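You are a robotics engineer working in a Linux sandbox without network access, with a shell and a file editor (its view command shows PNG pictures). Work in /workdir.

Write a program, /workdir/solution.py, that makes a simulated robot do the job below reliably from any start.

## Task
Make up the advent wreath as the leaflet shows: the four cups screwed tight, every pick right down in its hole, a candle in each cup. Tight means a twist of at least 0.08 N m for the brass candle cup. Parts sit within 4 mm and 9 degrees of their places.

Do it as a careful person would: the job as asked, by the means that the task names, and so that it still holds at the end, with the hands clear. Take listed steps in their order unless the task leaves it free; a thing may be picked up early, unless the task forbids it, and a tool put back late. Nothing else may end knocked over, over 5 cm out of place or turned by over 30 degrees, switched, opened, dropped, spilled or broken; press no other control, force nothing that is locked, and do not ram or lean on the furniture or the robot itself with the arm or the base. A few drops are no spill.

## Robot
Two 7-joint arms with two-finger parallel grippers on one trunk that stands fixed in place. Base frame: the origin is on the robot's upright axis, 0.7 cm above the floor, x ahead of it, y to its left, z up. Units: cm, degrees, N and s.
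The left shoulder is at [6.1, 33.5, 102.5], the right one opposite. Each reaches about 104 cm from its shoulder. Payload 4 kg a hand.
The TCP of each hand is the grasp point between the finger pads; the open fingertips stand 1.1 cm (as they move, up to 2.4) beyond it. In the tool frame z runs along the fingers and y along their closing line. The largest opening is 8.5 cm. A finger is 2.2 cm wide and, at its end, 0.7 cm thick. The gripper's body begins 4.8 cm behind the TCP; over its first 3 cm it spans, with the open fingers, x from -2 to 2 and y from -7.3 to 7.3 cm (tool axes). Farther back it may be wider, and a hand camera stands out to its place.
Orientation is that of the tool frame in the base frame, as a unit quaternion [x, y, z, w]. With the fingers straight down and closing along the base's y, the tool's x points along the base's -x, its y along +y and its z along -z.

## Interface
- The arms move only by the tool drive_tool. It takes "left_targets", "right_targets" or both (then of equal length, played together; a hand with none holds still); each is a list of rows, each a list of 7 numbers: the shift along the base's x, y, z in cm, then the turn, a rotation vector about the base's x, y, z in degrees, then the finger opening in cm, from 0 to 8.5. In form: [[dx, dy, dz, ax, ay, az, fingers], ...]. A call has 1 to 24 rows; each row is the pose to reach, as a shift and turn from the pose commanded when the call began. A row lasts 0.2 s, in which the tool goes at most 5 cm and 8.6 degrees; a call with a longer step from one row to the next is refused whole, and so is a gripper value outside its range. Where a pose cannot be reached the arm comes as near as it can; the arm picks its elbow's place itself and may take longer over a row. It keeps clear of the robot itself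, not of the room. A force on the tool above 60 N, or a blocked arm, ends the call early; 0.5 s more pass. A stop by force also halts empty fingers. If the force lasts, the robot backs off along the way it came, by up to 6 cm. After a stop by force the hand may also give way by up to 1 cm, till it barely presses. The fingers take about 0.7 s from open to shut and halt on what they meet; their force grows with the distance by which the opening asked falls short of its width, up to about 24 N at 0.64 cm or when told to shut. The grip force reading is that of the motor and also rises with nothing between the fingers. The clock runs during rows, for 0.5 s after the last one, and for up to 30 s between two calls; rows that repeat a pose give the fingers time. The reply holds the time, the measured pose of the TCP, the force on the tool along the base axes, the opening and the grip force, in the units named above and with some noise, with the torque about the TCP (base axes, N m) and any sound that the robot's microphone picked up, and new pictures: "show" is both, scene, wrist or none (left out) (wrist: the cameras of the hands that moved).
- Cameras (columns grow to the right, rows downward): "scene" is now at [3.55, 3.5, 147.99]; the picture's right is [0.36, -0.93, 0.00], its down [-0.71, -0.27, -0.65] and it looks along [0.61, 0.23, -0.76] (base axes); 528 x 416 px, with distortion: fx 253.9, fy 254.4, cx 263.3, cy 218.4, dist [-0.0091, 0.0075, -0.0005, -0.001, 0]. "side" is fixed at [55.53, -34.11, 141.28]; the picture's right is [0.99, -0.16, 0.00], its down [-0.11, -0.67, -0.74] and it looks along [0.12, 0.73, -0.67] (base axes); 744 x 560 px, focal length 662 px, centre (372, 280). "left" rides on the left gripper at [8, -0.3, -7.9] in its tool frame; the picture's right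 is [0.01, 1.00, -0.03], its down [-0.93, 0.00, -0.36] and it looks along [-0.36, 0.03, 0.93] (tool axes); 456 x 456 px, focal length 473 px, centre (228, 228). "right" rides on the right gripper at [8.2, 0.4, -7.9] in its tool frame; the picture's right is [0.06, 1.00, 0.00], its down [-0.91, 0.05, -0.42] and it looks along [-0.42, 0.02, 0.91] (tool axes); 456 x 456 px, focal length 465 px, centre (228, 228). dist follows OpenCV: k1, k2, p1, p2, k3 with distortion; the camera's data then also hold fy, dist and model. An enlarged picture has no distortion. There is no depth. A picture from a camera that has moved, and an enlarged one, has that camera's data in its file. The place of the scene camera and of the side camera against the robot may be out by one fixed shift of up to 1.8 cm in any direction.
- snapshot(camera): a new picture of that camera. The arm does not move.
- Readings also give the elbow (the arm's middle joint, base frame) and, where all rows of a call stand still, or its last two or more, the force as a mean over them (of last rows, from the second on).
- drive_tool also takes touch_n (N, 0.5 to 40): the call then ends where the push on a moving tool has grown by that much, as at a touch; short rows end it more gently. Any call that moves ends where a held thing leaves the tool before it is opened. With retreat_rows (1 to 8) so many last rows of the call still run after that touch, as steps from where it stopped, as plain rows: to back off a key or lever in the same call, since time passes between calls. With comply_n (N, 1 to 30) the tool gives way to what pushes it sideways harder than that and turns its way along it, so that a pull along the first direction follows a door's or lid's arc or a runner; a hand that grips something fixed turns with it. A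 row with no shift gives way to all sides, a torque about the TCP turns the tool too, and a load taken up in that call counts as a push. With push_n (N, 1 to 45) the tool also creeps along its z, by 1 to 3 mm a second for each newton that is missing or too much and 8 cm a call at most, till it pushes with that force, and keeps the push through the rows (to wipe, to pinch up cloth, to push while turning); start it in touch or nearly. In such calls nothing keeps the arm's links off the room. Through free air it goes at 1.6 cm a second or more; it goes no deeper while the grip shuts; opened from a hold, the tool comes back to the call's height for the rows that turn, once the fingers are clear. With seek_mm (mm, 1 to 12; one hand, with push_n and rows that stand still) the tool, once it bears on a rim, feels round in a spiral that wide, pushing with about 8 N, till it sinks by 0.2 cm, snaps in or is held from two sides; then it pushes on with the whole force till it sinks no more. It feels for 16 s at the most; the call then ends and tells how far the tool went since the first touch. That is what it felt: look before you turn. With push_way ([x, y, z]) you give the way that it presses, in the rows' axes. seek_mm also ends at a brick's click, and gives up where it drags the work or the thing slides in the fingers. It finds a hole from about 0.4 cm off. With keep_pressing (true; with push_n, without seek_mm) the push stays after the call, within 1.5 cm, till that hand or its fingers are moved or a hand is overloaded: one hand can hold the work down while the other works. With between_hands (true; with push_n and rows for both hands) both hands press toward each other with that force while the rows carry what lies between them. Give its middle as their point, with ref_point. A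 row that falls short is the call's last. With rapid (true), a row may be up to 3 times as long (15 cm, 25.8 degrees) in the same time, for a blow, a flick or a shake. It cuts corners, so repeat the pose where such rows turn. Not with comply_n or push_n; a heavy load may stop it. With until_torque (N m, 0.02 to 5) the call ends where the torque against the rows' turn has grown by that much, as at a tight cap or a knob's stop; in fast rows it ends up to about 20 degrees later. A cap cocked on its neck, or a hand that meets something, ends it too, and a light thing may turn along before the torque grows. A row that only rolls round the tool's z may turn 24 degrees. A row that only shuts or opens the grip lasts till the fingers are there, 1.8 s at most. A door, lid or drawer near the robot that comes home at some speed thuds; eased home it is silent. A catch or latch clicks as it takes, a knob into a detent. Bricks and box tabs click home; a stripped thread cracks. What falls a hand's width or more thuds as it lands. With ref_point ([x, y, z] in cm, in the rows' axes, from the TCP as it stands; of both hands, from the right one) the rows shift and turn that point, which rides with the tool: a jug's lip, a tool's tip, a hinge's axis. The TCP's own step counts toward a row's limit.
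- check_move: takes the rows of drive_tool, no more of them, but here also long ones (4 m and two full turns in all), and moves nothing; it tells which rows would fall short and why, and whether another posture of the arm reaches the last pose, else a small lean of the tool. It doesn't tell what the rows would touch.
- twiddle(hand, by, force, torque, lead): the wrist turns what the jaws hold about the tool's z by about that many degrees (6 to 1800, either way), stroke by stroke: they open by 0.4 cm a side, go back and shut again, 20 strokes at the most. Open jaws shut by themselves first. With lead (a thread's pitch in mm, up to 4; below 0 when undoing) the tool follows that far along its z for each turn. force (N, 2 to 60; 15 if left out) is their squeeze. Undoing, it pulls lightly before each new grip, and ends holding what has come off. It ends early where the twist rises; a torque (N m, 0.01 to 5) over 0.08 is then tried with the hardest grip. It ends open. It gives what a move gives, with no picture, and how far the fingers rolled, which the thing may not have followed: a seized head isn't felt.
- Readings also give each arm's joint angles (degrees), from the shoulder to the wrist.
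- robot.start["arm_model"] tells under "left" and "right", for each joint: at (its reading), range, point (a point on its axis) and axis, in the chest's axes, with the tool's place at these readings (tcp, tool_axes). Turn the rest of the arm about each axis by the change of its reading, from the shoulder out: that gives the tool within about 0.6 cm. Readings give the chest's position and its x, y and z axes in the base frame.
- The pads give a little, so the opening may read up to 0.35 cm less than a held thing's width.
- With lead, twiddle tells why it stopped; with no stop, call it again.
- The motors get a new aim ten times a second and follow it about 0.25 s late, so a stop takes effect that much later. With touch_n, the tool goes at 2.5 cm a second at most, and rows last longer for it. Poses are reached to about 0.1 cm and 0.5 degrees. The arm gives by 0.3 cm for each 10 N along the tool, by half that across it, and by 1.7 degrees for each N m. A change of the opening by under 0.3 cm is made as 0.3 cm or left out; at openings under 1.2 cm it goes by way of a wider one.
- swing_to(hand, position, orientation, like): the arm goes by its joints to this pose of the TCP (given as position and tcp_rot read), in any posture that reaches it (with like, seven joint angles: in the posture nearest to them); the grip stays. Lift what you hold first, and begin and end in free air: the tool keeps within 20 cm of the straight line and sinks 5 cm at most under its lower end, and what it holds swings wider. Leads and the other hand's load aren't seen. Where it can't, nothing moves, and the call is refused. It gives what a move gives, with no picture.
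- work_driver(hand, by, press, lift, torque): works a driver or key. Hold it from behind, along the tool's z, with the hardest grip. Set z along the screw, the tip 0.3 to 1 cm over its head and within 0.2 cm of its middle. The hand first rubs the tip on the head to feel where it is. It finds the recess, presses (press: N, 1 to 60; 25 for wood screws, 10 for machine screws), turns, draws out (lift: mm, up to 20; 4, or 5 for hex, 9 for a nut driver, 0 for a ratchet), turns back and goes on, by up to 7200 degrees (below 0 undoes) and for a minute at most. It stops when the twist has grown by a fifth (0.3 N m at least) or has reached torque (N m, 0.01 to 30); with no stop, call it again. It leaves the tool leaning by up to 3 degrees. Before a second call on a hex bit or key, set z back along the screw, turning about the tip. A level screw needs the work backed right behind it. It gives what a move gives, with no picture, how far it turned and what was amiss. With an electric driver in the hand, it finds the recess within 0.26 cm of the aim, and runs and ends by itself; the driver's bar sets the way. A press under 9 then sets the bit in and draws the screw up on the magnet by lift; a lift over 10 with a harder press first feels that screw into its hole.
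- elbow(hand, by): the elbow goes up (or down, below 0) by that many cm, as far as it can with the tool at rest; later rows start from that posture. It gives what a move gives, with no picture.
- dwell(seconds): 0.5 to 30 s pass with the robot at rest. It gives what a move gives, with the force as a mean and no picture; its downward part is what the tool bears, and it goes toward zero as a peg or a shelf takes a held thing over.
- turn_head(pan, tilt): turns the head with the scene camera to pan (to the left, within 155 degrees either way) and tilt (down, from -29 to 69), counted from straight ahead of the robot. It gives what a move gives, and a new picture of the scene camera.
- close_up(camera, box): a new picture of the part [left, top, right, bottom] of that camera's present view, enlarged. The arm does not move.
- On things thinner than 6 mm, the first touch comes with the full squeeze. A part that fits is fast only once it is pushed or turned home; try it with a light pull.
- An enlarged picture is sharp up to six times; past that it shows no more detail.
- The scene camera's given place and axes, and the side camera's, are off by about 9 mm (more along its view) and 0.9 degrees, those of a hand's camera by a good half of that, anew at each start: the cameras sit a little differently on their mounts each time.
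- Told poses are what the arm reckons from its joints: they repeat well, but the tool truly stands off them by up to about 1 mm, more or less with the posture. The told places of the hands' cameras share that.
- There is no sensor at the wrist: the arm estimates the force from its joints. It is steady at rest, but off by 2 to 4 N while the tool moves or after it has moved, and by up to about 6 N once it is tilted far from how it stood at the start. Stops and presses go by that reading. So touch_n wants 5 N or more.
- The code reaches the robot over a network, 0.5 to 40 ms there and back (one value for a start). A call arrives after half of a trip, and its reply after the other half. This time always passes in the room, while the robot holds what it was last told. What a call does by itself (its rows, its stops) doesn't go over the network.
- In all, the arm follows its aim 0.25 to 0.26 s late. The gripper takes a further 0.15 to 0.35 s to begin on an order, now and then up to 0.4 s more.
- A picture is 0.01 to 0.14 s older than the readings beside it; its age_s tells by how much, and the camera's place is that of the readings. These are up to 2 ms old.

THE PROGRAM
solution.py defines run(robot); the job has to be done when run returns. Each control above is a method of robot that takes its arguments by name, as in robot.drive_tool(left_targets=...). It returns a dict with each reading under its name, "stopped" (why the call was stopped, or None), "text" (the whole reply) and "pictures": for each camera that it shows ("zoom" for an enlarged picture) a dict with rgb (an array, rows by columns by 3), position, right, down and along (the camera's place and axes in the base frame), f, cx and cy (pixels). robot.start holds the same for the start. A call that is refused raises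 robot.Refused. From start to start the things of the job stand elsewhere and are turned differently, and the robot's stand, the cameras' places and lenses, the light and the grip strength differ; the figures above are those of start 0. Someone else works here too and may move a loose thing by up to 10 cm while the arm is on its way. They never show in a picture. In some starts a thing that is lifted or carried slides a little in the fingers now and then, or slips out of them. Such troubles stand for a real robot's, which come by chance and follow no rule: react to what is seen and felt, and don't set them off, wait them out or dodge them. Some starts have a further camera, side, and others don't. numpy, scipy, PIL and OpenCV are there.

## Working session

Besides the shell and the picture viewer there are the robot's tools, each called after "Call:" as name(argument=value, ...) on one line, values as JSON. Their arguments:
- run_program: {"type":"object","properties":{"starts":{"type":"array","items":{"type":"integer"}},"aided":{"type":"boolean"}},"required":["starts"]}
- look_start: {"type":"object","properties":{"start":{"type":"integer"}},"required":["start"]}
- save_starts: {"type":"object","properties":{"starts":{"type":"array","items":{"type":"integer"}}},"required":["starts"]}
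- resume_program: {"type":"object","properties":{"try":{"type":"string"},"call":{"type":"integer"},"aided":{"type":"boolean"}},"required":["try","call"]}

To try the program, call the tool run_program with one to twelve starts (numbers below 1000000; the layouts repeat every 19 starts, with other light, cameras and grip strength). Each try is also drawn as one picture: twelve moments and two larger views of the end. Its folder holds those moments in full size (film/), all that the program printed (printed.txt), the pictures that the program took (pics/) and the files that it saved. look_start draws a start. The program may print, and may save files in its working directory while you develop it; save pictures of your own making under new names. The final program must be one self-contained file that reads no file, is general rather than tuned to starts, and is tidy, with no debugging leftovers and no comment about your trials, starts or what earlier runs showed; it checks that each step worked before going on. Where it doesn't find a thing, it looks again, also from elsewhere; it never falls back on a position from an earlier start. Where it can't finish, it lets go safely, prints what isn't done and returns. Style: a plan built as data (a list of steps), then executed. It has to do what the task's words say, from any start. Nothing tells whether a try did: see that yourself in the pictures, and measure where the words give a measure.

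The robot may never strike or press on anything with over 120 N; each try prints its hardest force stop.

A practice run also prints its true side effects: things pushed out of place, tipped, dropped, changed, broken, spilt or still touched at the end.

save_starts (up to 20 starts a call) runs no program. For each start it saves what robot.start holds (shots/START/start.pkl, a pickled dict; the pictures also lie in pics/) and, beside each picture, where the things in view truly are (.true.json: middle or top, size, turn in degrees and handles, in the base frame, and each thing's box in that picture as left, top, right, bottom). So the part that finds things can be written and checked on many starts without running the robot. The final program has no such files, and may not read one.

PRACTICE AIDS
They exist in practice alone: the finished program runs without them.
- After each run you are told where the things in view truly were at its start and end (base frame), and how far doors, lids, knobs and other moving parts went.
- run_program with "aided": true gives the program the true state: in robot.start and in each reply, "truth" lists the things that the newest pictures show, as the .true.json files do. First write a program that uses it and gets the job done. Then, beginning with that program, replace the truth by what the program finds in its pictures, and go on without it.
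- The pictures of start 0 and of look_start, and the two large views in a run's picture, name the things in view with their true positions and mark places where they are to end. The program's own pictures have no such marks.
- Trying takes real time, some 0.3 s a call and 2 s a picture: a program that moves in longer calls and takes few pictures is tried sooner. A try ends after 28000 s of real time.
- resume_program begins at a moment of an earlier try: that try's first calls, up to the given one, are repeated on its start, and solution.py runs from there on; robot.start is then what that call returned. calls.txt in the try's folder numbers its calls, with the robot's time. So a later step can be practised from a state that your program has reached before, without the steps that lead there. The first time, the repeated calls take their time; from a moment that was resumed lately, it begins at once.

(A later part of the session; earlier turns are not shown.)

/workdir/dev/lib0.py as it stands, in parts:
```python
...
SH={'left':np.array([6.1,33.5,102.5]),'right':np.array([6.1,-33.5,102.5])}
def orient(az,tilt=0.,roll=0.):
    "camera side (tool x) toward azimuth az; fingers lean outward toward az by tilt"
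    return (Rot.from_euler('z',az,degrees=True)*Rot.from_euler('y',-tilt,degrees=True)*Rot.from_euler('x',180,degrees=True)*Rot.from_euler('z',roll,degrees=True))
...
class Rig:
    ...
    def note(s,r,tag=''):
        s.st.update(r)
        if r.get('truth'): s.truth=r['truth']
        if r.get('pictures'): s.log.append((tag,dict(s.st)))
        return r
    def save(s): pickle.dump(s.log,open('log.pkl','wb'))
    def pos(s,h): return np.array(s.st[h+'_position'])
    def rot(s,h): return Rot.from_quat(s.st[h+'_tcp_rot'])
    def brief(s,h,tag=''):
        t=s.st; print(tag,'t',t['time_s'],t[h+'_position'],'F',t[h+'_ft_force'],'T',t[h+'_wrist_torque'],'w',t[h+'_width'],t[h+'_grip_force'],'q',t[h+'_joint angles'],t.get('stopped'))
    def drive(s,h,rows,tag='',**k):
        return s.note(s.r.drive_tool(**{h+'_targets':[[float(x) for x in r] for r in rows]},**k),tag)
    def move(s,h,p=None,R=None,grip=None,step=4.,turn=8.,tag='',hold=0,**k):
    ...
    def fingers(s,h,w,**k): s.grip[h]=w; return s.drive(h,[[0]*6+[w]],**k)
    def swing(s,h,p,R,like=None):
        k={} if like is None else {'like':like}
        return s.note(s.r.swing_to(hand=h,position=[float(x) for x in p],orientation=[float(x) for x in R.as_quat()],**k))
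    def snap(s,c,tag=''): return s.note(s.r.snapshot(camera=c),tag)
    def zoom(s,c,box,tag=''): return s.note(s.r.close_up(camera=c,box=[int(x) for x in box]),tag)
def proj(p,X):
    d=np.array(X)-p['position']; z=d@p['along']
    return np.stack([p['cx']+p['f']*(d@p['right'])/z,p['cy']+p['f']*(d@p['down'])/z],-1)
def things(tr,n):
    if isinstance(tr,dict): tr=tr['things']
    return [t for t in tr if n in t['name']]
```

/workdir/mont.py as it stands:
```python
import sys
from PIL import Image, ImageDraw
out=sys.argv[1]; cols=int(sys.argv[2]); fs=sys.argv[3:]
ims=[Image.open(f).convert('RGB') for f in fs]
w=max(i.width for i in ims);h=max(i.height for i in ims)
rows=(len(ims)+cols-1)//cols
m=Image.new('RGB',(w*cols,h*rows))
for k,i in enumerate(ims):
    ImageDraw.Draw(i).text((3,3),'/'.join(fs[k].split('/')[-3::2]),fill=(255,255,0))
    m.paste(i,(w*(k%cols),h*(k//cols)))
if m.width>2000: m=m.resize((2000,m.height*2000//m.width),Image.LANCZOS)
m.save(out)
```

View /workdir/v/a.png

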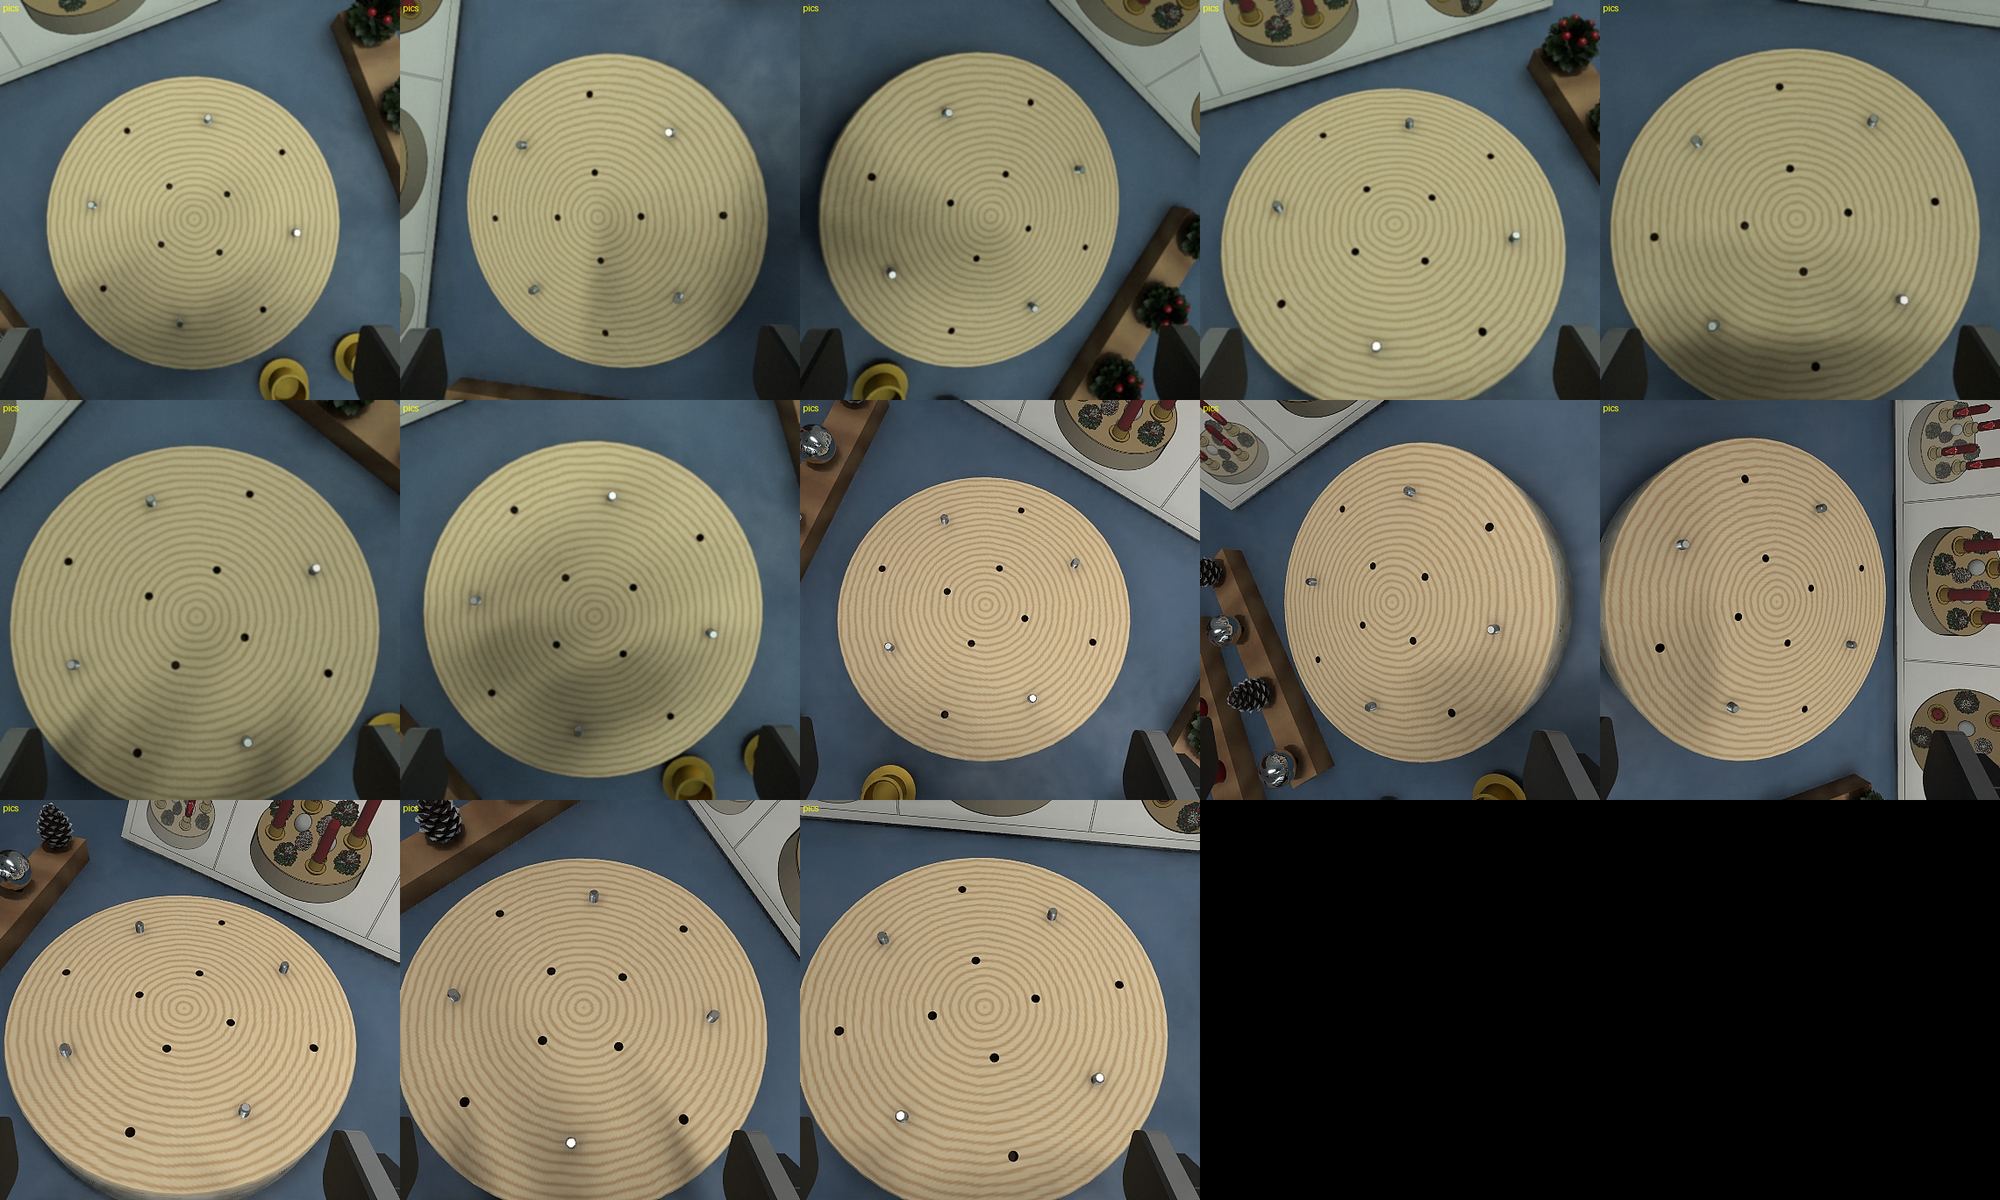

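View /workdir/runs/004_start0/film.png

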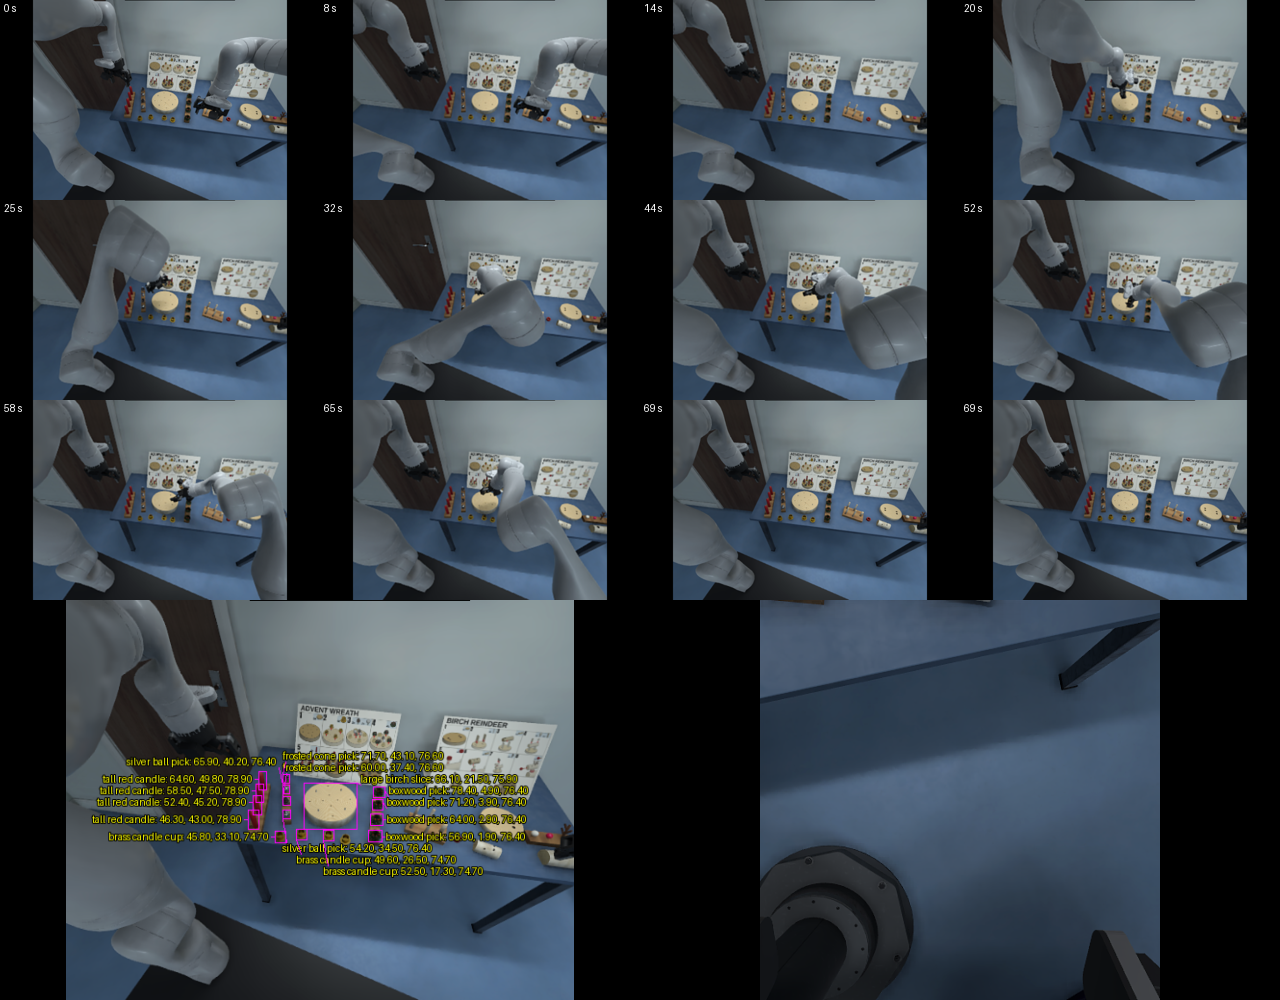

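```bash
cd /workdir/dev; cat > cal0.py <<'E'
from lib0 import *
import cv2,sys
from scipy.optimize import least_squares
log=pickle.load(open(sys.argv[1]+'/log.pkl','rb'))
def dots(p):
    g=p['rgb'].astype(np.float32).sum(2)
    bg=cv2.medianBlur((g/3).astype(np.uint8),31).astype(np.float32)*3
    rel=g/np.maximum(bg,1)
    n,lab,st,ce=cv2.connectedComponentsWithStats(((rel<0.55)&(bg>200)).astype(np.uint8))
    out=[]
    for i in range(1,n):
        if 10<st[i,4]<300:
            m=cv2.dilate((lab==i).astype(np.uint8),np.ones((5,5)))>0
            w=np.clip((0.8-rel[m])/0.5,0,1); ys,xs=np.nonzero(m)
            out.append([(w*xs).sum()/w.sum()+.5,(w*ys).sum()/w.sum()+.5,w.sum()])
    return np.array(out)
def pattern(x):
    a=x[3]+np.arange(4)*np.pi/2
    return np.array([[x[0]+r*np.cos(t),x[1]+r*np.sin(t),x[2]] for r in x[4:6] for t in a])
def fix(p,c):
    M=np.array([p['right'],p['down'],p['along']]).T
    M2=M@Rot.from_rotvec(c[3:6],degrees=True).as_matrix()
    return dict(p,position=p['position']+M@c[:3],right=M2[:,0],down=M2[:,1],along=M2[:,2],f=p['f']*(1+c[6]))
for h in ['left','right']:
  for tag,wf in [('cal2',1e-5),('cal2',.05),('cal',1e-5)]:
    V=[s['pictures'][h] for t,s in log if t==tag and h in s['pictures']]
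    x0=np.array([66.1,21.5,77.9,np.radians(-65),2.9,7.8]+[0]*7)
    D=[dots(p) for p in V]
    x=x0
    for it in range(2):
        obs=[]
        for p,d in zip(V,D):
            uv=proj(fix(p,x[6:]),pattern(x)); dd=np.linalg.norm(uv[:,None]-d[None,:,:2],axis=2)
            ok=dd.min(1)<(25 if it==0 else 4); obs.append((ok,d[dd.argmin(1),:2]))
        def res(x): return np.concatenate([(proj(fix(p,x[6:]),pattern(x))-o)[ok].ravel() for p,(ok,o) in zip(V,obs)]+[x[6:12]/0.5*.5,[x[12]/wf]])
        r=least_squares(res,x); x=r.x
    print(h,tag,x[:3],np.degrees(x[3]).round(2),x[4:6].round(3),x[6:12],x[12].round(4),'rms',r.fun.std().round(3))
    print('   sd',np.sqrt(np.diag(np.linalg.inv(r.jac.T@r.jac)))*r.fun.std()*3)
    if wf<.01: print('   ',[ (proj(fix(p,x[6:]),pattern(x))-o)[ok].mean(0).round(1).tolist() for p,(ok,o) in zip(V,obs)],[ float((proj(fix(p,x[6:]),pattern(x))-o)[ok].std(0).mean().round(2)) for p,(ok,o) in zip(V,obs)])
  p=V[0];d=D[0]; print('hole dia',np.sqrt(d[:,2]*4/np.pi)/p['f']*28.5)
E
python3 cal0.py ../runs/004_start0
```

```text
left cal2 [66.19 21.51 77.87] -63.27 [2.89 7.82] [ 0.08  0.2  -0.2   0.53 -0.62 -1.28] -0.0 rms 0.426
   sd [0.02 0.02 0.05 0.01 0.05 0.14 0.1  0.1  0.45 0.22 0.22 0.85 0.  ]
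    [[-0.2, 0.1], [-0.1, 0.1], [-0.1, -0.1], [1.3, -0.1], [-0.1, 0.1], [-0.1, 0.1], [-0.6, -0.1]] [0.08, 0.18, 0.17, 0.13, 0.05, 0.07, 0.11]
left cal2 [66.19 21.51 77.87] -63.28 [2.9  7.87] [ 0.08  0.2  -0.19  0.54 -0.61 -1.27] -0.0059 rms 0.425
   sd [0.02 0.02 0.05 0.01 0.09 0.25 0.1  0.1  0.45 0.23 0.22 0.85 0.03]
left cal [66.22 21.51 77.8 ] -63.43 [2.9  7.87] [ 0.04  0.13 -0.28  0.45 -0.55 -1.12] -0.0 rms 0.466
   sd [0.03 0.02 0.05 0.02 0.06 0.16 0.11 0.11 0.5  0.25 0.24 0.92 0.  ]
    [[-0.3, 0.1], [-0.4, 0.1], [0.2, -0.2], [1.2, 0.4], [-0.5, 0.0], [0.2, -0.2], [-0.5, -0.3]] [0.07, 0.17, 0.19, 0.12, 0.09, 0.14, 0.15]
hole dia [0.66 0.31 0.3  0.42 0.32 0.35 0.4  1.04 0.42 0.42 0.41 0.41 0.42 0.42 0.45 0.43 0.34 0.72 0.41 0.82 0.36 0.85 0.34 0.83]
right cal2 [66.05 21.5  77.95] -64.11 [2.9  7.86] [-0.08 -0.31  0.16  0.38  0.22 -0.07] -0.0 rms 0.301
   sd [0.02 0.02 0.03 0.01 0.04 0.1  0.07 0.06 0.31 0.14 0.14 0.41 0.  ]
    [[0.4, -0.1], [-0.2, -0.1], [-0.5, -0.0], [0.1, -0.3], [0.3, -0.3], [-0.2, 0.4], [-0.1, 0.4]] [0.1, 0.13, 0.1, 0.14, 0.12, 0.03, 0.05]
right cal2 [66.05 21.5  77.95] -64.12 [2.91 7.89] [-0.08 -0.31  0.16  0.37  0.23 -0.07] -0.0042 rms 0.3
   sd [0.02 0.02 0.03 0.01 0.06 0.15 0.07 0.06 0.31 0.15 0.14 0.41 0.01]
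right cal [66.1  21.54 77.91] -64.22 [2.89 7.83] [-0.06 -0.36  0.32  0.34  0.19  0.06] -0.0 rms 0.359
   sd [0.02 0.02 0.03 0.01 0.05 0.12 0.08 0.08 0.37 0.17 0.17 0.48 0.  ]
    [[-0.3, 0.1], [0.4, -0.0], [-0.1, 0.1], [0.7, -0.7], [0.1, 0.2], [-0.4, 0.2], [-0.3, 0.1]] [0.13, 0.09, 0.14, 0.09, 0.11, 0.04, 0.11]
hole dia [0.32 0.64 0.61 0.83 1.04 0.35 1.18 0.45 0.59 0.57 0.29 0.53 0.3  0.37 0.32 1.06 0.27 0.28 0.33 0.58 0.28 0.3  0.59 0.61 0.31 0.59 0.3  0.68 0.43 0.3  0.25 0.61 0.29 0.22 0.47 0.46 0.48 0.49 0.5
 0.5  0.28 0.31 0.55 0.38 0.67 0.84 0.9  0.56 0.5  0.36]
```

```bash
cd /workdir/dev; cat >> lib0.py <<'E'
def U(az): return np.array([np.cos(np.radians(az)),np.sin(np.radians(az)),0])
Z=np.array([0,0,1.])
def campose(g,h):
    s0=g.s0; p=s0['pictures'][h]; R0=Rot.from_quat(s0[h+'_tcp_rot']); D=g.rot(h)*R0.inv()
    return dict(p,position=g.pos(h)+D.apply(p['position']-s0[h+'_position']),**{k:D.apply(p[k]) for k in ['right','down','along']})
def zoomat(g,c,X,half,tag=''):
    p=campose(g,c) if c in SH else g.s0['pictures'][c]
    uv=proj(p,X); r=half*p['f']/((X-p['position'])@p['along']); H,W=p['rgb'].shape[:2]
    a=W/H
    return g.zoom(c,[max(0,uv[0]-r*a),max(0,uv[1]-r),min(W,uv[0]+r*a),min(H,uv[1]+r)],tag)
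def extra(r): return {k:v for k,v in r.items() if not k.startswith(('left_','right_','chest','head','truth','pictures','text','time_s'))}
E
cat > e2.py <<'E'
def run(robot):
    g=Rig(robot); g.s0=robot.start
    try: main(g,robot)
    finally: g.save()
def main(g,robot):
    C=np.array([66.12,21.5,77.9]); h='left'
    g.swing(h,[45,33,104],orient(0,10),like=[0,20,0,90,0,60,0]); g.brief(h)
    X=np.array([52,20,92.])
    R=orient(50,100); g.swing('right',X-R.apply(np.array([8,0,-7.8])+24*np.array([-0.4,0,0.917])),R); g.brief('right')
    cup=np.array([49.6,26.5,76.2])
    g.move(h,cup+[0,0,8],orient(0),grip=5,show='wrist')
    g.move(h,cup+[0,0,.8],show='wrist'); g.brief(h)
    g.fingers(h,0,show='wrist'); g.brief(h,'gripped')
    g.move(h,X+[0,0,2],show='wrist'); g.brief(h); print(things(g.truth,'cup'))
    zoomat(g,'right',X,3.5)
    g.move(h,None,orient(-40)); zoomat(g,'right',X,3.5)
    g.move(h,None,Rot.from_rotvec(U(140)*40,degrees=True)*orient(-40)); zoomat(g,'right',X,3.5)
    g.snap('right')
    stud=C+7.05*U(-65+45+180)
    print(stud)
    g.move(h,stud+[0,0,7],orient(90),show='wrist'); g.brief(h)
    R=orient(50,80); g.move('right',stud+[0,0,1]-R.apply(np.array([8,0,-7.8])+32*np.array([-0.4,0,0.917])),R); g.brief('right')
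    zoomat(g,'right',stud+[0,0,1],3.5)
    g.move(h,stud+[0,0,5.0],hold=2); g.brief(h)
    r=g.move(h,stud+[0,0,3.5],step=0.1,touch_n=5); g.brief(h,'touch'); print(extra(r))
    zoomat(g,'right',stud+[0,0,1],3.5);print(things(g.truth,'cup')[1])
    r=g.drive(h,[[0]*7]*3,push_n=8,seek_mm=4); g.brief(h,'seek'); print(extra(r))
    zoomat(g,'right',stud+[0,0,1],3.5);print(things(g.truth,'cup')[1])
    for i in range(4):
        r=g.drive(h,[[0,0,0,0,0,-15*k,0] for k in range(1,4)],push_n=6); g.brief(h,'turn'); print(extra(r))
        zoomat(g,'right',stud+[0,0,1],3.5);print(things(g.truth,'cup')[1],things(g.truth,'slice'))
    for i in range(8):
        r=g.note(robot.twiddle(hand=h,by=180,lead=1.0,torque=0.15)); g.brief(h,'twid'); print(extra(r))
        zoomat(g,'right',stud+[0,0,1],3.5);print(things(g.truth,'cup')[1],things(g.truth,'slice'))
E
cat lib0.py e2.py > ../solution.py
```

```text
(no output)
```

Call:
run_program(starts=[0], aided=true)

```text
start 0: the program crashed; ended at 9 s after 2 calls; force stops 0; side effects: none; picture: runs/005_start0/film.png
truly, at the start (base frame, cm): large birch slice middle [66.1, 21.5, 75.9], turned -65.0 degrees; tall red candle middle [46.3, 43.0, 78.9], turned -130.0 degrees; tall red candle middle [52.4, 45.2, 78.9], turned 21.0 degrees; tall red candle middle [58.5, 47.5, 78.9], turned -51.0 degrees; tall red candle middle [64.6, 49.8, 78.9], turned -179.0 degrees; silver ball pick middle [54.2, 34.5, 76.4], turned -155.0 degrees; boxwood pick middle [56.9, 1.9, 76.4], turned -156.0 degrees; frosted cone pick middle [60.0, 37.4, 76.6], turned -109.0 degrees; boxwood pick middle [64.0, 2.9, 76.4], turned 159.0 degrees; silver ball pick middle [65.9, 40.2, 76.4], turned 174.0 degrees; boxwood pick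 middle [71.2, 3.9, 76.4], turned 157.0 degrees; frosted cone pick middle [71.7, 43.1, 76.6], turned -80.0 degrees; boxwood pick middle [78.4, 4.9, 76.4], turned 170.0 degrees; brass candle cup middle [45.8, 33.1, 74.7], turned -163.0 degrees; brass candle cup middle [49.6, 26.5, 74.7], turned 176.0 degrees; brass candle cup middle [52.5, 17.3, 74.7], turned -94.0 degrees
truly, at the end (base frame, cm): large birch slice middle [66.1, 21.5, 75.9], turned -65.0 degrees; tall red candle middle [46.3, 43.0, 78.9], turned -130.0 degrees; tall red candle middle [52.4, 45.2, 78.9], turned 21.0 degrees; tall red candle middle [58.5, 47.5, 78.9], turned -51.0 degrees; tall red candle middle [64.6, 49.8, 78.9], turned -179.0 degrees; silver ball pick middle [54.2, 34.5, 76.4], turned -155.0 degrees; boxwood pick middle [56.9, 1.9, 76.4], turned -156.0 degrees; frosted cone pick middle [60.0, 37.4, 76.6], turned -109.0 degrees; boxwood pick middle [64.0, 2.9, 76.4], turned 159.0 degrees; silver ball pick middle [65.9, 40.2, 76.4], turned 174.0 degrees; boxwood pick middle [71.2, 3.9, 76.4], turned 157.0 degrees; frosted cone pick middle [71.7, 43.1, 76.6], turned -80.0 degrees; boxwood pick middle [78.4, 4.9, 76.4], turned 170.0 degrees; brass candle cup middle [45.8, 33.1, 74.7], turned -163.0 degrees; brass candle cup middle [49.6, 26.5, 74.7], turned 176.0 degrees; brass candle cup middle [52.5, 17.3, 74.7], turned -94.0 degrees
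 t 8.6 [45.0, 33.04, 103.97] F [1.4, -2.0, 0.0] T [0.3, 0.27, -0.08] w 8.52 0.0 q [-9.0, 5.6, -9.4, 102.8, 0.7, 61.8, -0.8] None
Traceback (most recent call last):
  File "solution.py", line 61, in run
    try: main(g,robot)
         ~~~~^^^^^^^^^
  File "solution.py", line 67, in main
    R=orient(50,100); g.swing('right',X-R.apply(np.array([8,0,-7.8])+24*np.array([-0.4,0,0.917])),R); g.brief('right')
                      ~~~~~~~^^^^^^^^^^^^^^^^^^^^^^^^^^^^^^^^^^^^^^^^^^^^^^^^^^^^^^^^^^^^^^^^^^^^^^^
  File "solution.py", line 39, in swing
    return s.note(s.r.swing_to(hand=h,position=[float(x) for x in p],orientation=[float(x) for x in R.as_quat()],**k))
                  ~~~~~~~~~~~~^^^^^^^^^^^^^^^^^^^^^^^^^^^^^^^^^^^^^^^^^^^^^^^^^^^^^^^^^^^^^^^^^^^^^^^^^^^^^^^^^^^^^^^
Refused: it found no way there; nothing moved
```

```bash
cd /workdir/runs; cd $(ls | tail -1); pwd; sed "s/'name': //g; s/'size': \[[^]]*\], //g" printed.txt | cut -c1-400 | head -30;  python3 ../../mont.py /workdir/v/a.png 5 $(ls pics/*.png | grep -v 000_ | head -20)
```

```text
/workdir/runs/005_start0
 t 8.6 [45.0, 33.04, 103.97] F [1.4, -2.0, 0.0] T [0.3, 0.27, -0.08] w 8.52 0.0 q [-9.0, 5.6, -9.4, 102.8, 0.7, 61.8, -0.8] None
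Traceback (most recent call last):
  File "solution.py", line 61, in run
    try: main(g,robot)
         ~~~~^^^^^^^^^
  File "solution.py", line 67, in main
    R=orient(50,100); g.swing('right',X-R.apply(np.array([8,0,-7.8])+24*np.array([-0.4,0,0.917])),R); g.brief('right')
                      ~~~~~~~^^^^^^^^^^^^^^^^^^^^^^^^^^^^^^^^^^^^^^^^^^^^^^^^^^^^^^^^^^^^^^^^^^^^^^^
  File "solution.py", line 39, in swing
    return s.note(s.r.swing_to(hand=h,position=[float(x) for x in p],orientation=[float(x) for x in R.as_quat()],**k))
                  ~~~~~~~~~~~~^^^^^^^^^^^^^^^^^^^^^^^^^^^^^^^^^^^^^^^^^^^^^^^^^^^^^^^^^^^^^^^^^^^^^^^^^^^^^^^^^^^^^^^
Refused: it found no way there; nothing movedTraceback (most recent call last):
  File "/workdir/runs/005_start0/../../mont.py", line 5, in <module>
    w=max(i.width for i in ims);h=max(i.height for i in ims)
ValueError: max() iterable argument is empty
```

View /workdir/v/a.png

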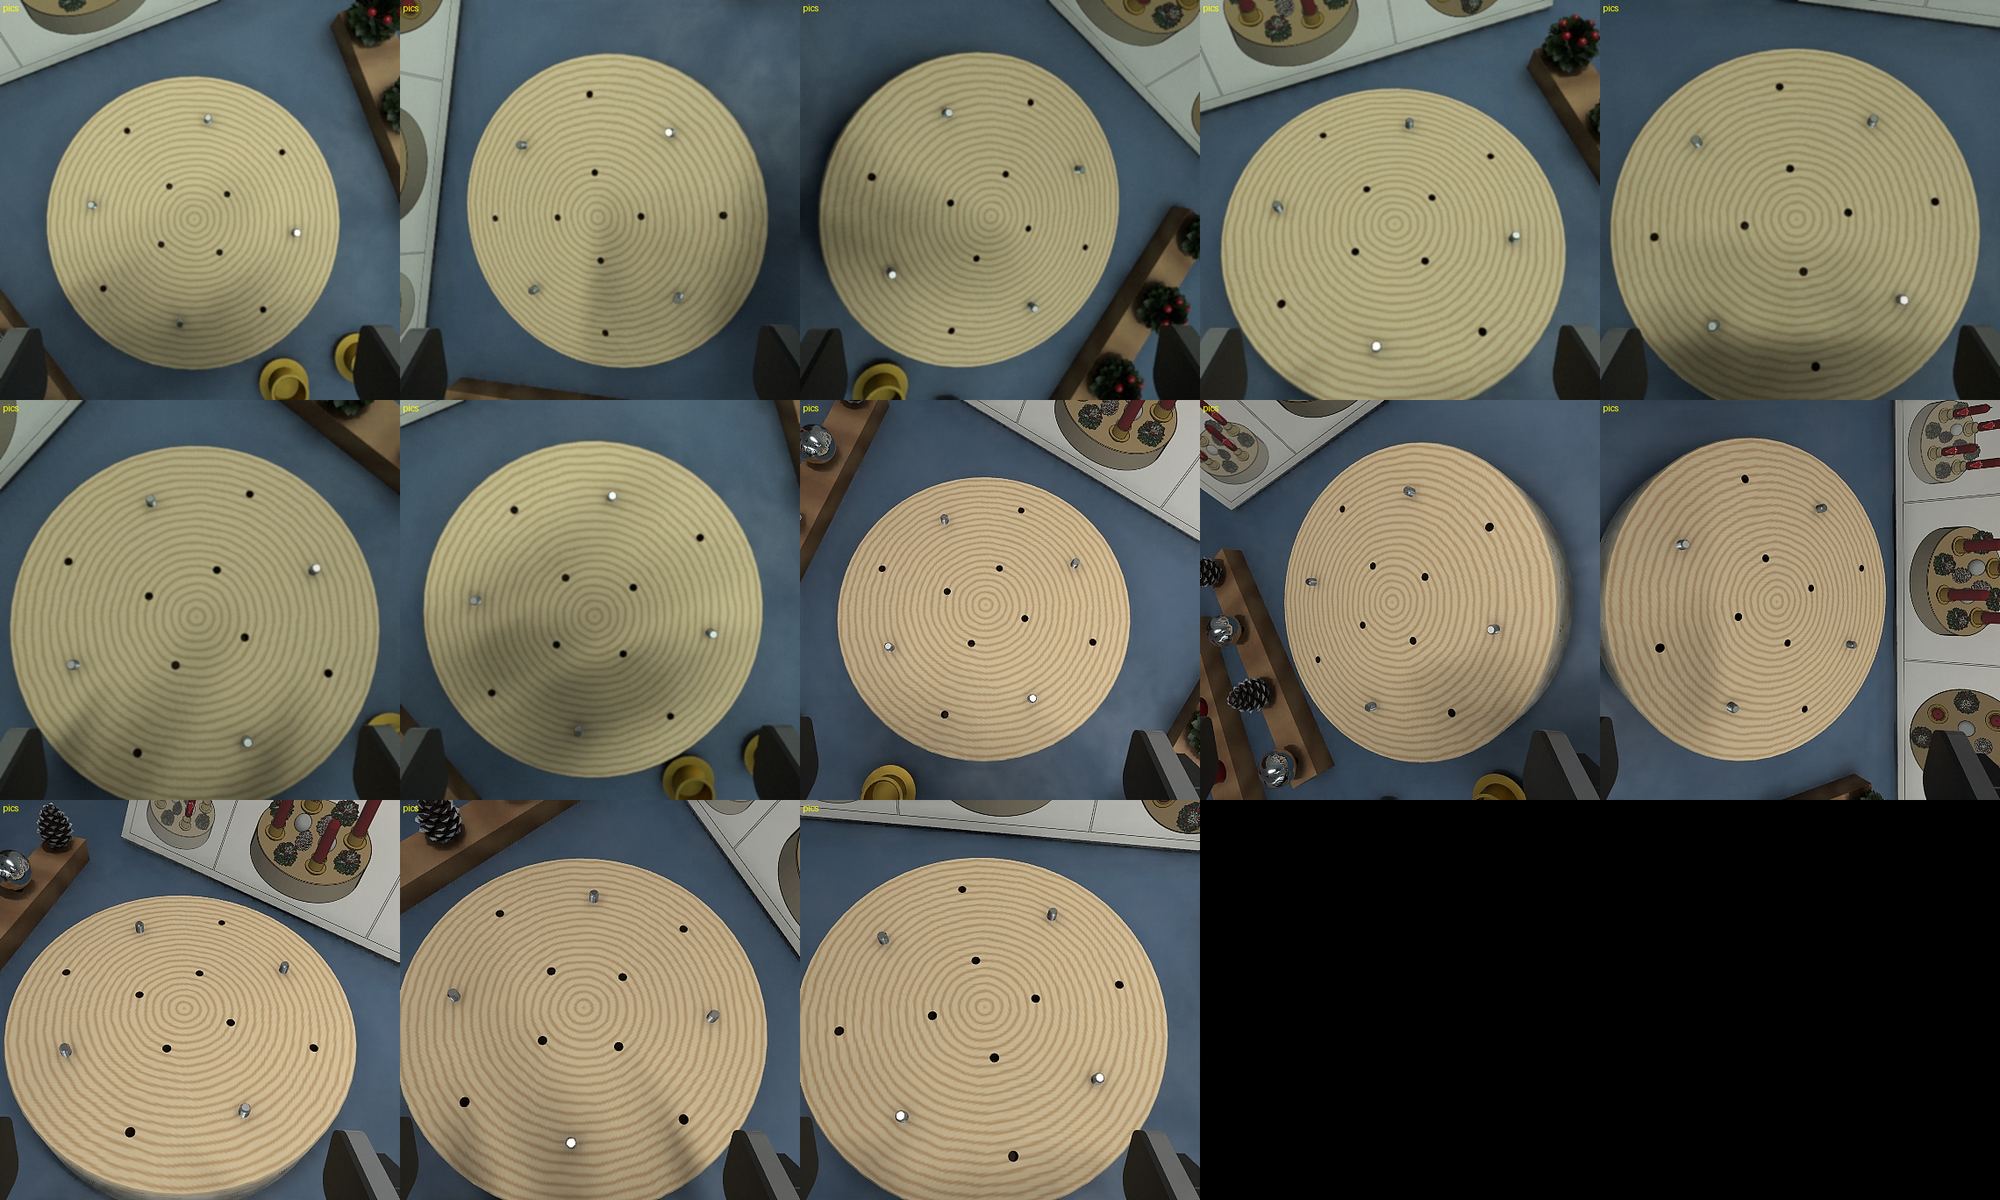

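```bash
cd /workdir/dev; python3 - <<'E'
s=open('e2.py').read()
s=s.replace("R=orient(50,100); g.swing('right',X-R.apply(np.array([8,0,-7.8])+24*","R=orient(40,65,-150); g.move('right',X-R.apply(np.array([8,0,-7.8])+24*")
s=s.replace("R=orient(50,80);","R=orient(40,52,-150);")
open('e2.py','w').write(s)
E
cat lib0.py e2.py > ../solution.py
cat > /workdir/last.sh <<'E'
#!/bin/bash
echo /workdir/runs/$(ls /workdir/runs | sort -n | tail -${1:-1} | head -1)
E
chmod +x /workdir/last.sh
```

```text
(no output)
```

Call:
run_program(starts=[0], aided=true)

```text
start 0: the program ran to its end; ended at 183 s after 44 calls; force stops 0; side effects: the hand isn't clear of aw cup1; picture: runs/006_start0/film.png
truly, at the start (base frame, cm): large birch slice middle [66.1, 21.5, 75.9], turned -65.0 degrees; tall red candle middle [46.3, 43.0, 78.9], turned -130.0 degrees; tall red candle middle [52.4, 45.2, 78.9], turned 21.0 degrees; tall red candle middle [58.5, 47.5, 78.9], turned -51.0 degrees; tall red candle middle [64.6, 49.8, 78.9], turned -179.0 degrees; silver ball pick middle [54.2, 34.5, 76.4], turned -155.0 degrees; boxwood pick middle [56.9, 1.9, 76.4], turned -156.0 degrees; frosted cone pick middle [60.0, 37.4, 76.6], turned -109.0 degrees; boxwood pick middle [64.0, 2.9, 76.4], turned 159.0 degrees; silver ball pick middle [65.9, 40.2, 76.4], turned 174.0 degrees; boxwood pick middle [71.2, 3.9, 76.4], turned 157.0 degrees; frosted cone pick middle [71.7, 43.1, 76.6], turned -80.0 degrees; boxwood pick middle [78.4, 4.9, 76.4], turned 170.0 degrees; brass candle cup middle [45.8, 33.1, 74.7], turned -163.0 degrees; brass candle cup middle [49.6, 26.5, 74.7], turned 176.0 degrees; brass candle cup middle [52.5, 17.3, 74.7], turned -94.0 degrees
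truly, at the end (base frame, cm): large birch slice middle [65.9, 21.5, 75.9], turned -64.0 degrees; tall red candle middle [46.3, 43.0, 78.9], turned -130.0 degrees; tall red candle middle [52.4, 45.2, 78.9], turned 21.0 degrees; tall red candle middle [58.5, 47.5, 78.9], turned -51.0 degrees; tall red candle middle [64.6, 49.8, 78.9], turned -179.0 degrees; silver ball pick middle [54.2, 34.5, 76.4], turned -155.0 degrees; boxwood pick middle [56.9, 1.9, 76.4], turned -156.0 degrees; frosted cone pick middle [60.0, 37.4, 76.6], turned -109.0 degrees; boxwood pick middle [64.0, 2.9, 76.4], turned 159.0 degrees; silver ball pick middle [65.9, 40.2, 76.4], turned 174.0 degrees; boxwood pick middle [71.2, 3.9, 76.4], turned 157.0 degrees; frosted cone pick middle [71.7, 43.1, 76.6], turned -80.0 degrees; boxwood pick middle [78.4, 4.9, 76.4], turned 170.0 degrees; brass candle cup middle [45.8, 33.1, 74.7], turned -163.0 degrees; brass candle cup middle [59.3, 23.9, 79.4], turned 45.0 degrees; brass candle cup middle [52.5, 17.3, 74.7], turned -94.0 degrees
3.9, 79.4], 'size': [3.7, 3.7, 3.0], 'yaw': 90.0, 'tilt': 0, 'foot_top_z': [77.9, 80.9]} [{'name': 'large birch slice', 'centre': [65.9, 21.5, 75.9], 'size': [20.4, 20.4, 5.4], 'yaw': -64.0, 'tilt': 0, 'foot_top_z': [73.3, 78.6]}]
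twid t 146.1 [59.32, 23.87, 81.74] F [2.1, 0.9, -0.2] T [-0.17, 0.25, -0.06] w 3.8 0.1 q [-1.2, 46.9, -19.3, 82.8, 17.5, 53.8, 53.5] the twist at the wrist rose to the torque asked for
{'stopped': 'the twist at the wrist rose to the torque asked for', 'fingers rolled': 32.0, 'strokes': 2}
{'name': 'brass candle cup', 'centre': [59.3, 23.9, 79.4], 'size': [3.7, 3.7, 3.0], 'yaw': 45.0, 'tilt': 0, 'foot_top_z': [77.9, 80.9]} [{'name': 'large birch slice', 'centre': [65.9, 21.5, 75.9], 'size': [20.4, 20.4, 5.4], 'yaw': -64.0, 'tilt': 0, 'foot_top_z': [73.3, 78.6]}]
twid t 159.5 [59.32, 23.86, 81.77] F [2.1, -1.4, -1.0] T [0.03, 0.11, -0.03] w 3.93 0.1 q [-3.6, 47.7, -24.0, 82.9, 22.0, 54.5, 69.1] the twist at the wrist rose to the torque asked for
{'stopped': 'the twist at the wrist rose to the torque asked for', 'fingers rolled': 15.0, 'strokes': 2}
{'name': 'brass candle cup', 'centre': [59.3, 23.9, 79.4], 'size': [3.7, 3.7, 3.0], 'yaw': 47.0, 'tilt': 0, 'foot_top_z': [77.9, 80.9]} [{'name': 'large birch slice', 'centre': [65.9, 21.5, 75.9], 'size': [20.4, 20.4, 5.4], 'yaw': -64.0, 'tilt': 0, 'foot_top_z': [73.3, 78.6]}]
twid t 171.5 [59.32, 23.84, 81.76] F [2.4, -2.3, 0.9] T [0.24, 0.27, -0.05] w 3.8 0.1 q [-4.2, 47.8, -25.0, 83.2, 23.1, 54.4, 72.6] the twist at the wrist rose to the torque asked for
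{'stopped': 'the twist at the wrist rose to the torque asked for', 'fingers rolled': 2.0, 'strokes': 2}
{'name': 'brass candle cup', 'centre': [59.3, 23.9, 79.4], 'size': [3.7, 3.7, 3.0], 'yaw': 46.0, 'tilt': 0, 'foot_top_z': [77.9, 80.9]} [{'name': 'large birch slice', 'centre': [65.9, 21.5, 75.9], 'size': [20.4, 20.4, 5.4], 'yaw': -64.0, 'tilt': 0, 'foot_top_z': [73.3, 78.6]}]
twid t 182.9 [59.31, 23.82, 81.77] F [2.8, -1.2, 0.3] T [0.08, 0.32, -0.09] w 3.8 0.1 q [-4.4, 47.8, -25.3, 83.3, 23.3, 54.3, 73.6] the twist at the wrist rose to the torque asked for
{'stopped': 'the twist at the wrist rose to the torque asked for', 'fingers rolled': 1.0, 'strokes': 2}
{'name': 'brass candle cup', 'centre': [59.3, 23.9, 79.4], 'size': [3.7, 3.7, 3.0], 'yaw': 45.0, 'tilt': 0, 'foot_top_z': [77.9, 80.9]} [{'name': 'large birch slice', 'centre': [65.9, 21.5, 75.9], 'size': [20.4, 20.4, 5.4], 'yaw': -64.0, 'tilt': 0, 'foot_top_z': [73.3, 78.6]}]
```

```bash
cd $(/workdir/last.sh); pwd; sed "s/'name': //g; s/'size': \[[^]]*\], //g" printed.txt | cut -c1-400 | head -36;  python3 ../../mont.py /workdir/v/a.png 5 $(ls pics/*.png | grep -v 000_ | head -20)
```

```text
/workdir/runs/006_start0
 t 8.6 [45.0, 33.04, 103.97] F [1.4, -2.0, 0.0] T [0.3, 0.27, -0.08] w 8.52 0.0 q [-9.0, 5.6, -9.4, 102.8, 0.7, 61.8, -0.8] None
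 t 12.5 [41.12, 11.97, 96.8] F [-0.1, 0.0, 0.7] T [-0.32, -0.15, -0.13] w 8.52 0.0 q [98.5, 35.5, 49.2, 134.0, -2.4, -40.2, 122.1] None
 t 15.1 [49.55, 26.52, 77.05] F [2.0, -1.6, -0.4] T [0.2, 0.15, 0.0] w 5.04 0.1 q [2.7, 40.8, -8.7, 107.3, 11.2, 32.5, -18.5] None
gripped t 16.9 [49.53, 26.52, 77.03] F [1.4, -1.5, -0.1] T [0.22, 0.12, -0.05] w 2.48 23.7 q [2.7, 40.8, -8.6, 107.4, 11.2, 32.5, -18.6] None
 t 19.2 [52.04, 20.01, 93.97] F [1.6, -1.0, -0.3] T [-0.04, 0.09, 0.01] w 2.48 23.9 q [8.4, 28.9, -11.4, 89.2, 6.6, 62.4, -21.2] None
[{'brass candle cup', 'centre': [45.8, 33.1, 74.7], 'yaw': -163.0, 'tilt': 0, 'foot_top_z': [73.3, 76.2]}, {'brass candle cup', 'centre': [52.2, 20.1, 91.7], 'yaw': 178.0, 'tilt': 0, 'foot_top_z': [90.2, 93.2]}, {'brass candle cup', 'centre': [52.5, 17.3, 74.7], 'yaw': -94.0, 'tilt': 0, 'foot_top_z': [73.3, 76.2]}]
[59.5  23.91 77.9 ]
 t 27.2 [59.47, 23.88, 84.88] F [2.3, -1.4, 0.5] T [0.17, 0.21, -0.04] w 2.48 23.7 q [19.4, 42.9, 17.2, 82.5, -13.9, 56.9, -88.9] None
 t 28.3 [42.92, 13.26, 88.84] F [0.6, 1.4, 1.9] T [-0.33, 0.11, -0.02] w 8.52 0.0 q [86.4, 39.3, 38.7, 124.5, 8.0, -27.0, 115.6] None
 t 29.4 [59.49, 23.9, 82.84] F [3.0, -1.5, 0.1] T [0.18, 0.3, -0.08] w 2.48 23.8 q [19.1, 44.5, 16.8, 83.6, -14.5, 54.2, -88.2] None
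touch t 31.5 [59.49, 23.9, 82.43] F [3.0, -1.3, 1.5] T [0.18, 0.34, 0.03] w 2.48 23.8 q [19.0, 44.8, 16.7, 83.7, -14.6, 53.7, -88.1] stopped in row 8 (left hand): the force on the tool changed by as much as was asked; the commanded pose now lies on the row's line, as far along as the tool got
{'stopped': "stopped in row 8 (left hand): the force on the tool changed by as much as was asked; the commanded pose now lies on the row's line, as far along as the tool got", "left joints allow a turn about the tool's z of": [320.0, -120.0], 'stopped in row 8 (left hand)': "the force on the tool changed by as much as was asked; the commanded pose now lies on the row's line, as far along as the to
{'brass candle cup', 'centre': [59.4, 24.1, 80.1], 'yaw': -92.0, 'tilt': 0, 'foot_top_z': [78.6, 81.6]}
seek t 49.0 [59.34, 23.67, 81.93] F [1.3, -2.1, 7.9] T [0.2, 0.37, 0.13] w 2.48 23.9 q [19.5, 45.1, 16.8, 84.4, -14.8, 52.7, -87.4] None
{'stopped': None, "left joints allow a turn about the tool's z of": [320.0, -120.0], 'the left tool went since the first touch': [-0.15, -0.23, -0.49]}
{'brass candle cup', 'centre': [59.3, 23.9, 79.6], 'yaw': -92.0, 'tilt': 0, 'foot_top_z': [78.2, 81.1]}
turn t 50.7 [59.22, 23.74, 81.93] F [-0.5, -2.6, 4.5] T [0.24, 0.11, 0.05] w 2.48 23.6 q [12.9, 44.3, 5.4, 84.5, -4.8, 51.3, -51.2] None
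{'stopped': None, "left joints allow a turn about the tool's z of": [270.0, -160.0]}
{'brass candle cup', 'centre': [59.3, 23.9, 79.6], 'yaw': -136.0, 'tilt': 0, 'foot_top_z': [78.1, 81.1]} [{'large birch slice', 'centre': [65.9, 21.5, 75.9], 'yaw': -65.0, 'tilt': 0, 'foot_top_z': [73.3, 78.6]}]
turn t 52.4 [59.15, 23.84, 81.92] F [-1.3, 0.4, 5.0] T [0.3, 0.05, 0.01] w 2.48 23.8 q [6.0, 44.7, -6.3, 84.3, 5.8, 51.3, -14.0] None
{'stopped': None, "left joints allow a turn about the tool's z of": [230.0, -210.0]}
{'brass candle cup', 'centre': [59.3, 23.9, 79.6], 'yaw': 179.0, 'tilt': 0, 'foot_top_z': [78.1, 81.1]} [{'large birch slice', 'centre': [65.9, 21.5, 75.9], 'yaw': -65.0, 'tilt': 0, 'foot_top_z': [73.3, 78.6]}]
turn t 54.1 [59.21, 23.94, 81.9] F [-1.8, 2.2, 5.1] T [0.16, 0.04, -0.01] w 2.48 23.7 q [-0.5, 46.1, -17.8, 83.7, 16.3, 52.7, 22.9] None
{'stopped': None, "left joints allow a turn about the tool's z of": [180.0, -250.0]}
{'brass candle cup', 'centre': [59.3, 23.9, 79.6], 'yaw': 134.0, 'tilt': 0, 'foot_top_z': [78.1, 81.1]} [{'large birch slice', 'centre': [65.9, 21.5, 75.9], 'yaw': -65.0, 'tilt': 0, 'foot_top_z': [73.3, 78.6]}]
turn t 55.8 [59.32, 23.99, 81.88] F [0.0, 3.3, 4.1] T [0.24, 0.11, -0.12] w 2.48 24.3 q [-6.5, 48.5, -29.0, 83.3, 26.5, 55.1, 60.3] None
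{'stopped': None, "left joints allow a turn about the tool's z of": [140.0, -300.0]}
{'brass candle cup', 'centre': [59.3, 23.9, 79.6], 'yaw': 89.0, 'tilt': 0, 'foot_top_z': [78.1, 81.1]} [{'large birch slice', 'centre': [65.9, 21.5, 75.9], 'yaw': -65.0, 'tilt': 0, 'foot_top_z': [73.3, 78.6]}]
twid t 74.7 [59.35, 23.87, 81.85] F [2.4, -1.7, -0.5] T [0.29, 0.27, 0.01] w 3.8 0.1 q [-5.4, 48.2, -26.9, 82.9, 24.2, 55.1, 62.2] None
{'stopped': None, 'fingers rolled': 180.0, 'strokes': 3}
{'brass candle cup', 'centre': [59.3, 23.9, 79.6], 'yaw': -90.0, 'tilt': 0, 'foot_top_z': [78.1, 81.0]} [{'large birch slice', 'centre': [65.9, 21.5, 75.9], 'yaw': -64.0, 'tilt': 0, 'foot_top_z': [73.3, 78.6]}]
twid t 93.8 [59.32, 23.96, 81.84] F [1.3, -1.5, -0.1] T [0.18, 0.11, -0.11] w 3.8 0.1 q [-4.6, 47.8, -25.2, 83.0, 22.7, 54.5, 63.6] None
{'stopped': None, 'fingers rolled': 180.0, 'strokes': 3}
{'brass candle cup', 'centre': [59.3, 23.9, 79.5], 'yaw': 90.0, 'tilt': 0, 'foot_top_z': [78.0, 81.0]} [{'large birch slice', 'centre': [65.9, 21.5, 75.9], 'yaw': -64.0, 'tilt': 0, 'foot_top_z': [73.3, 78.6]}]
twid t 113.0 [59.34, 23.95, 81.78] F [0.4, -1.3, -1.9] T [0.07, 0.11, -0.07] w 3.8 0.1 q [-3.8, 47.7, -23.9, 82.7, 21.5, 54.6, 64.1] None
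{'stopped': None, 'fingers rolled': 180.0, 'strokes': 3}
```

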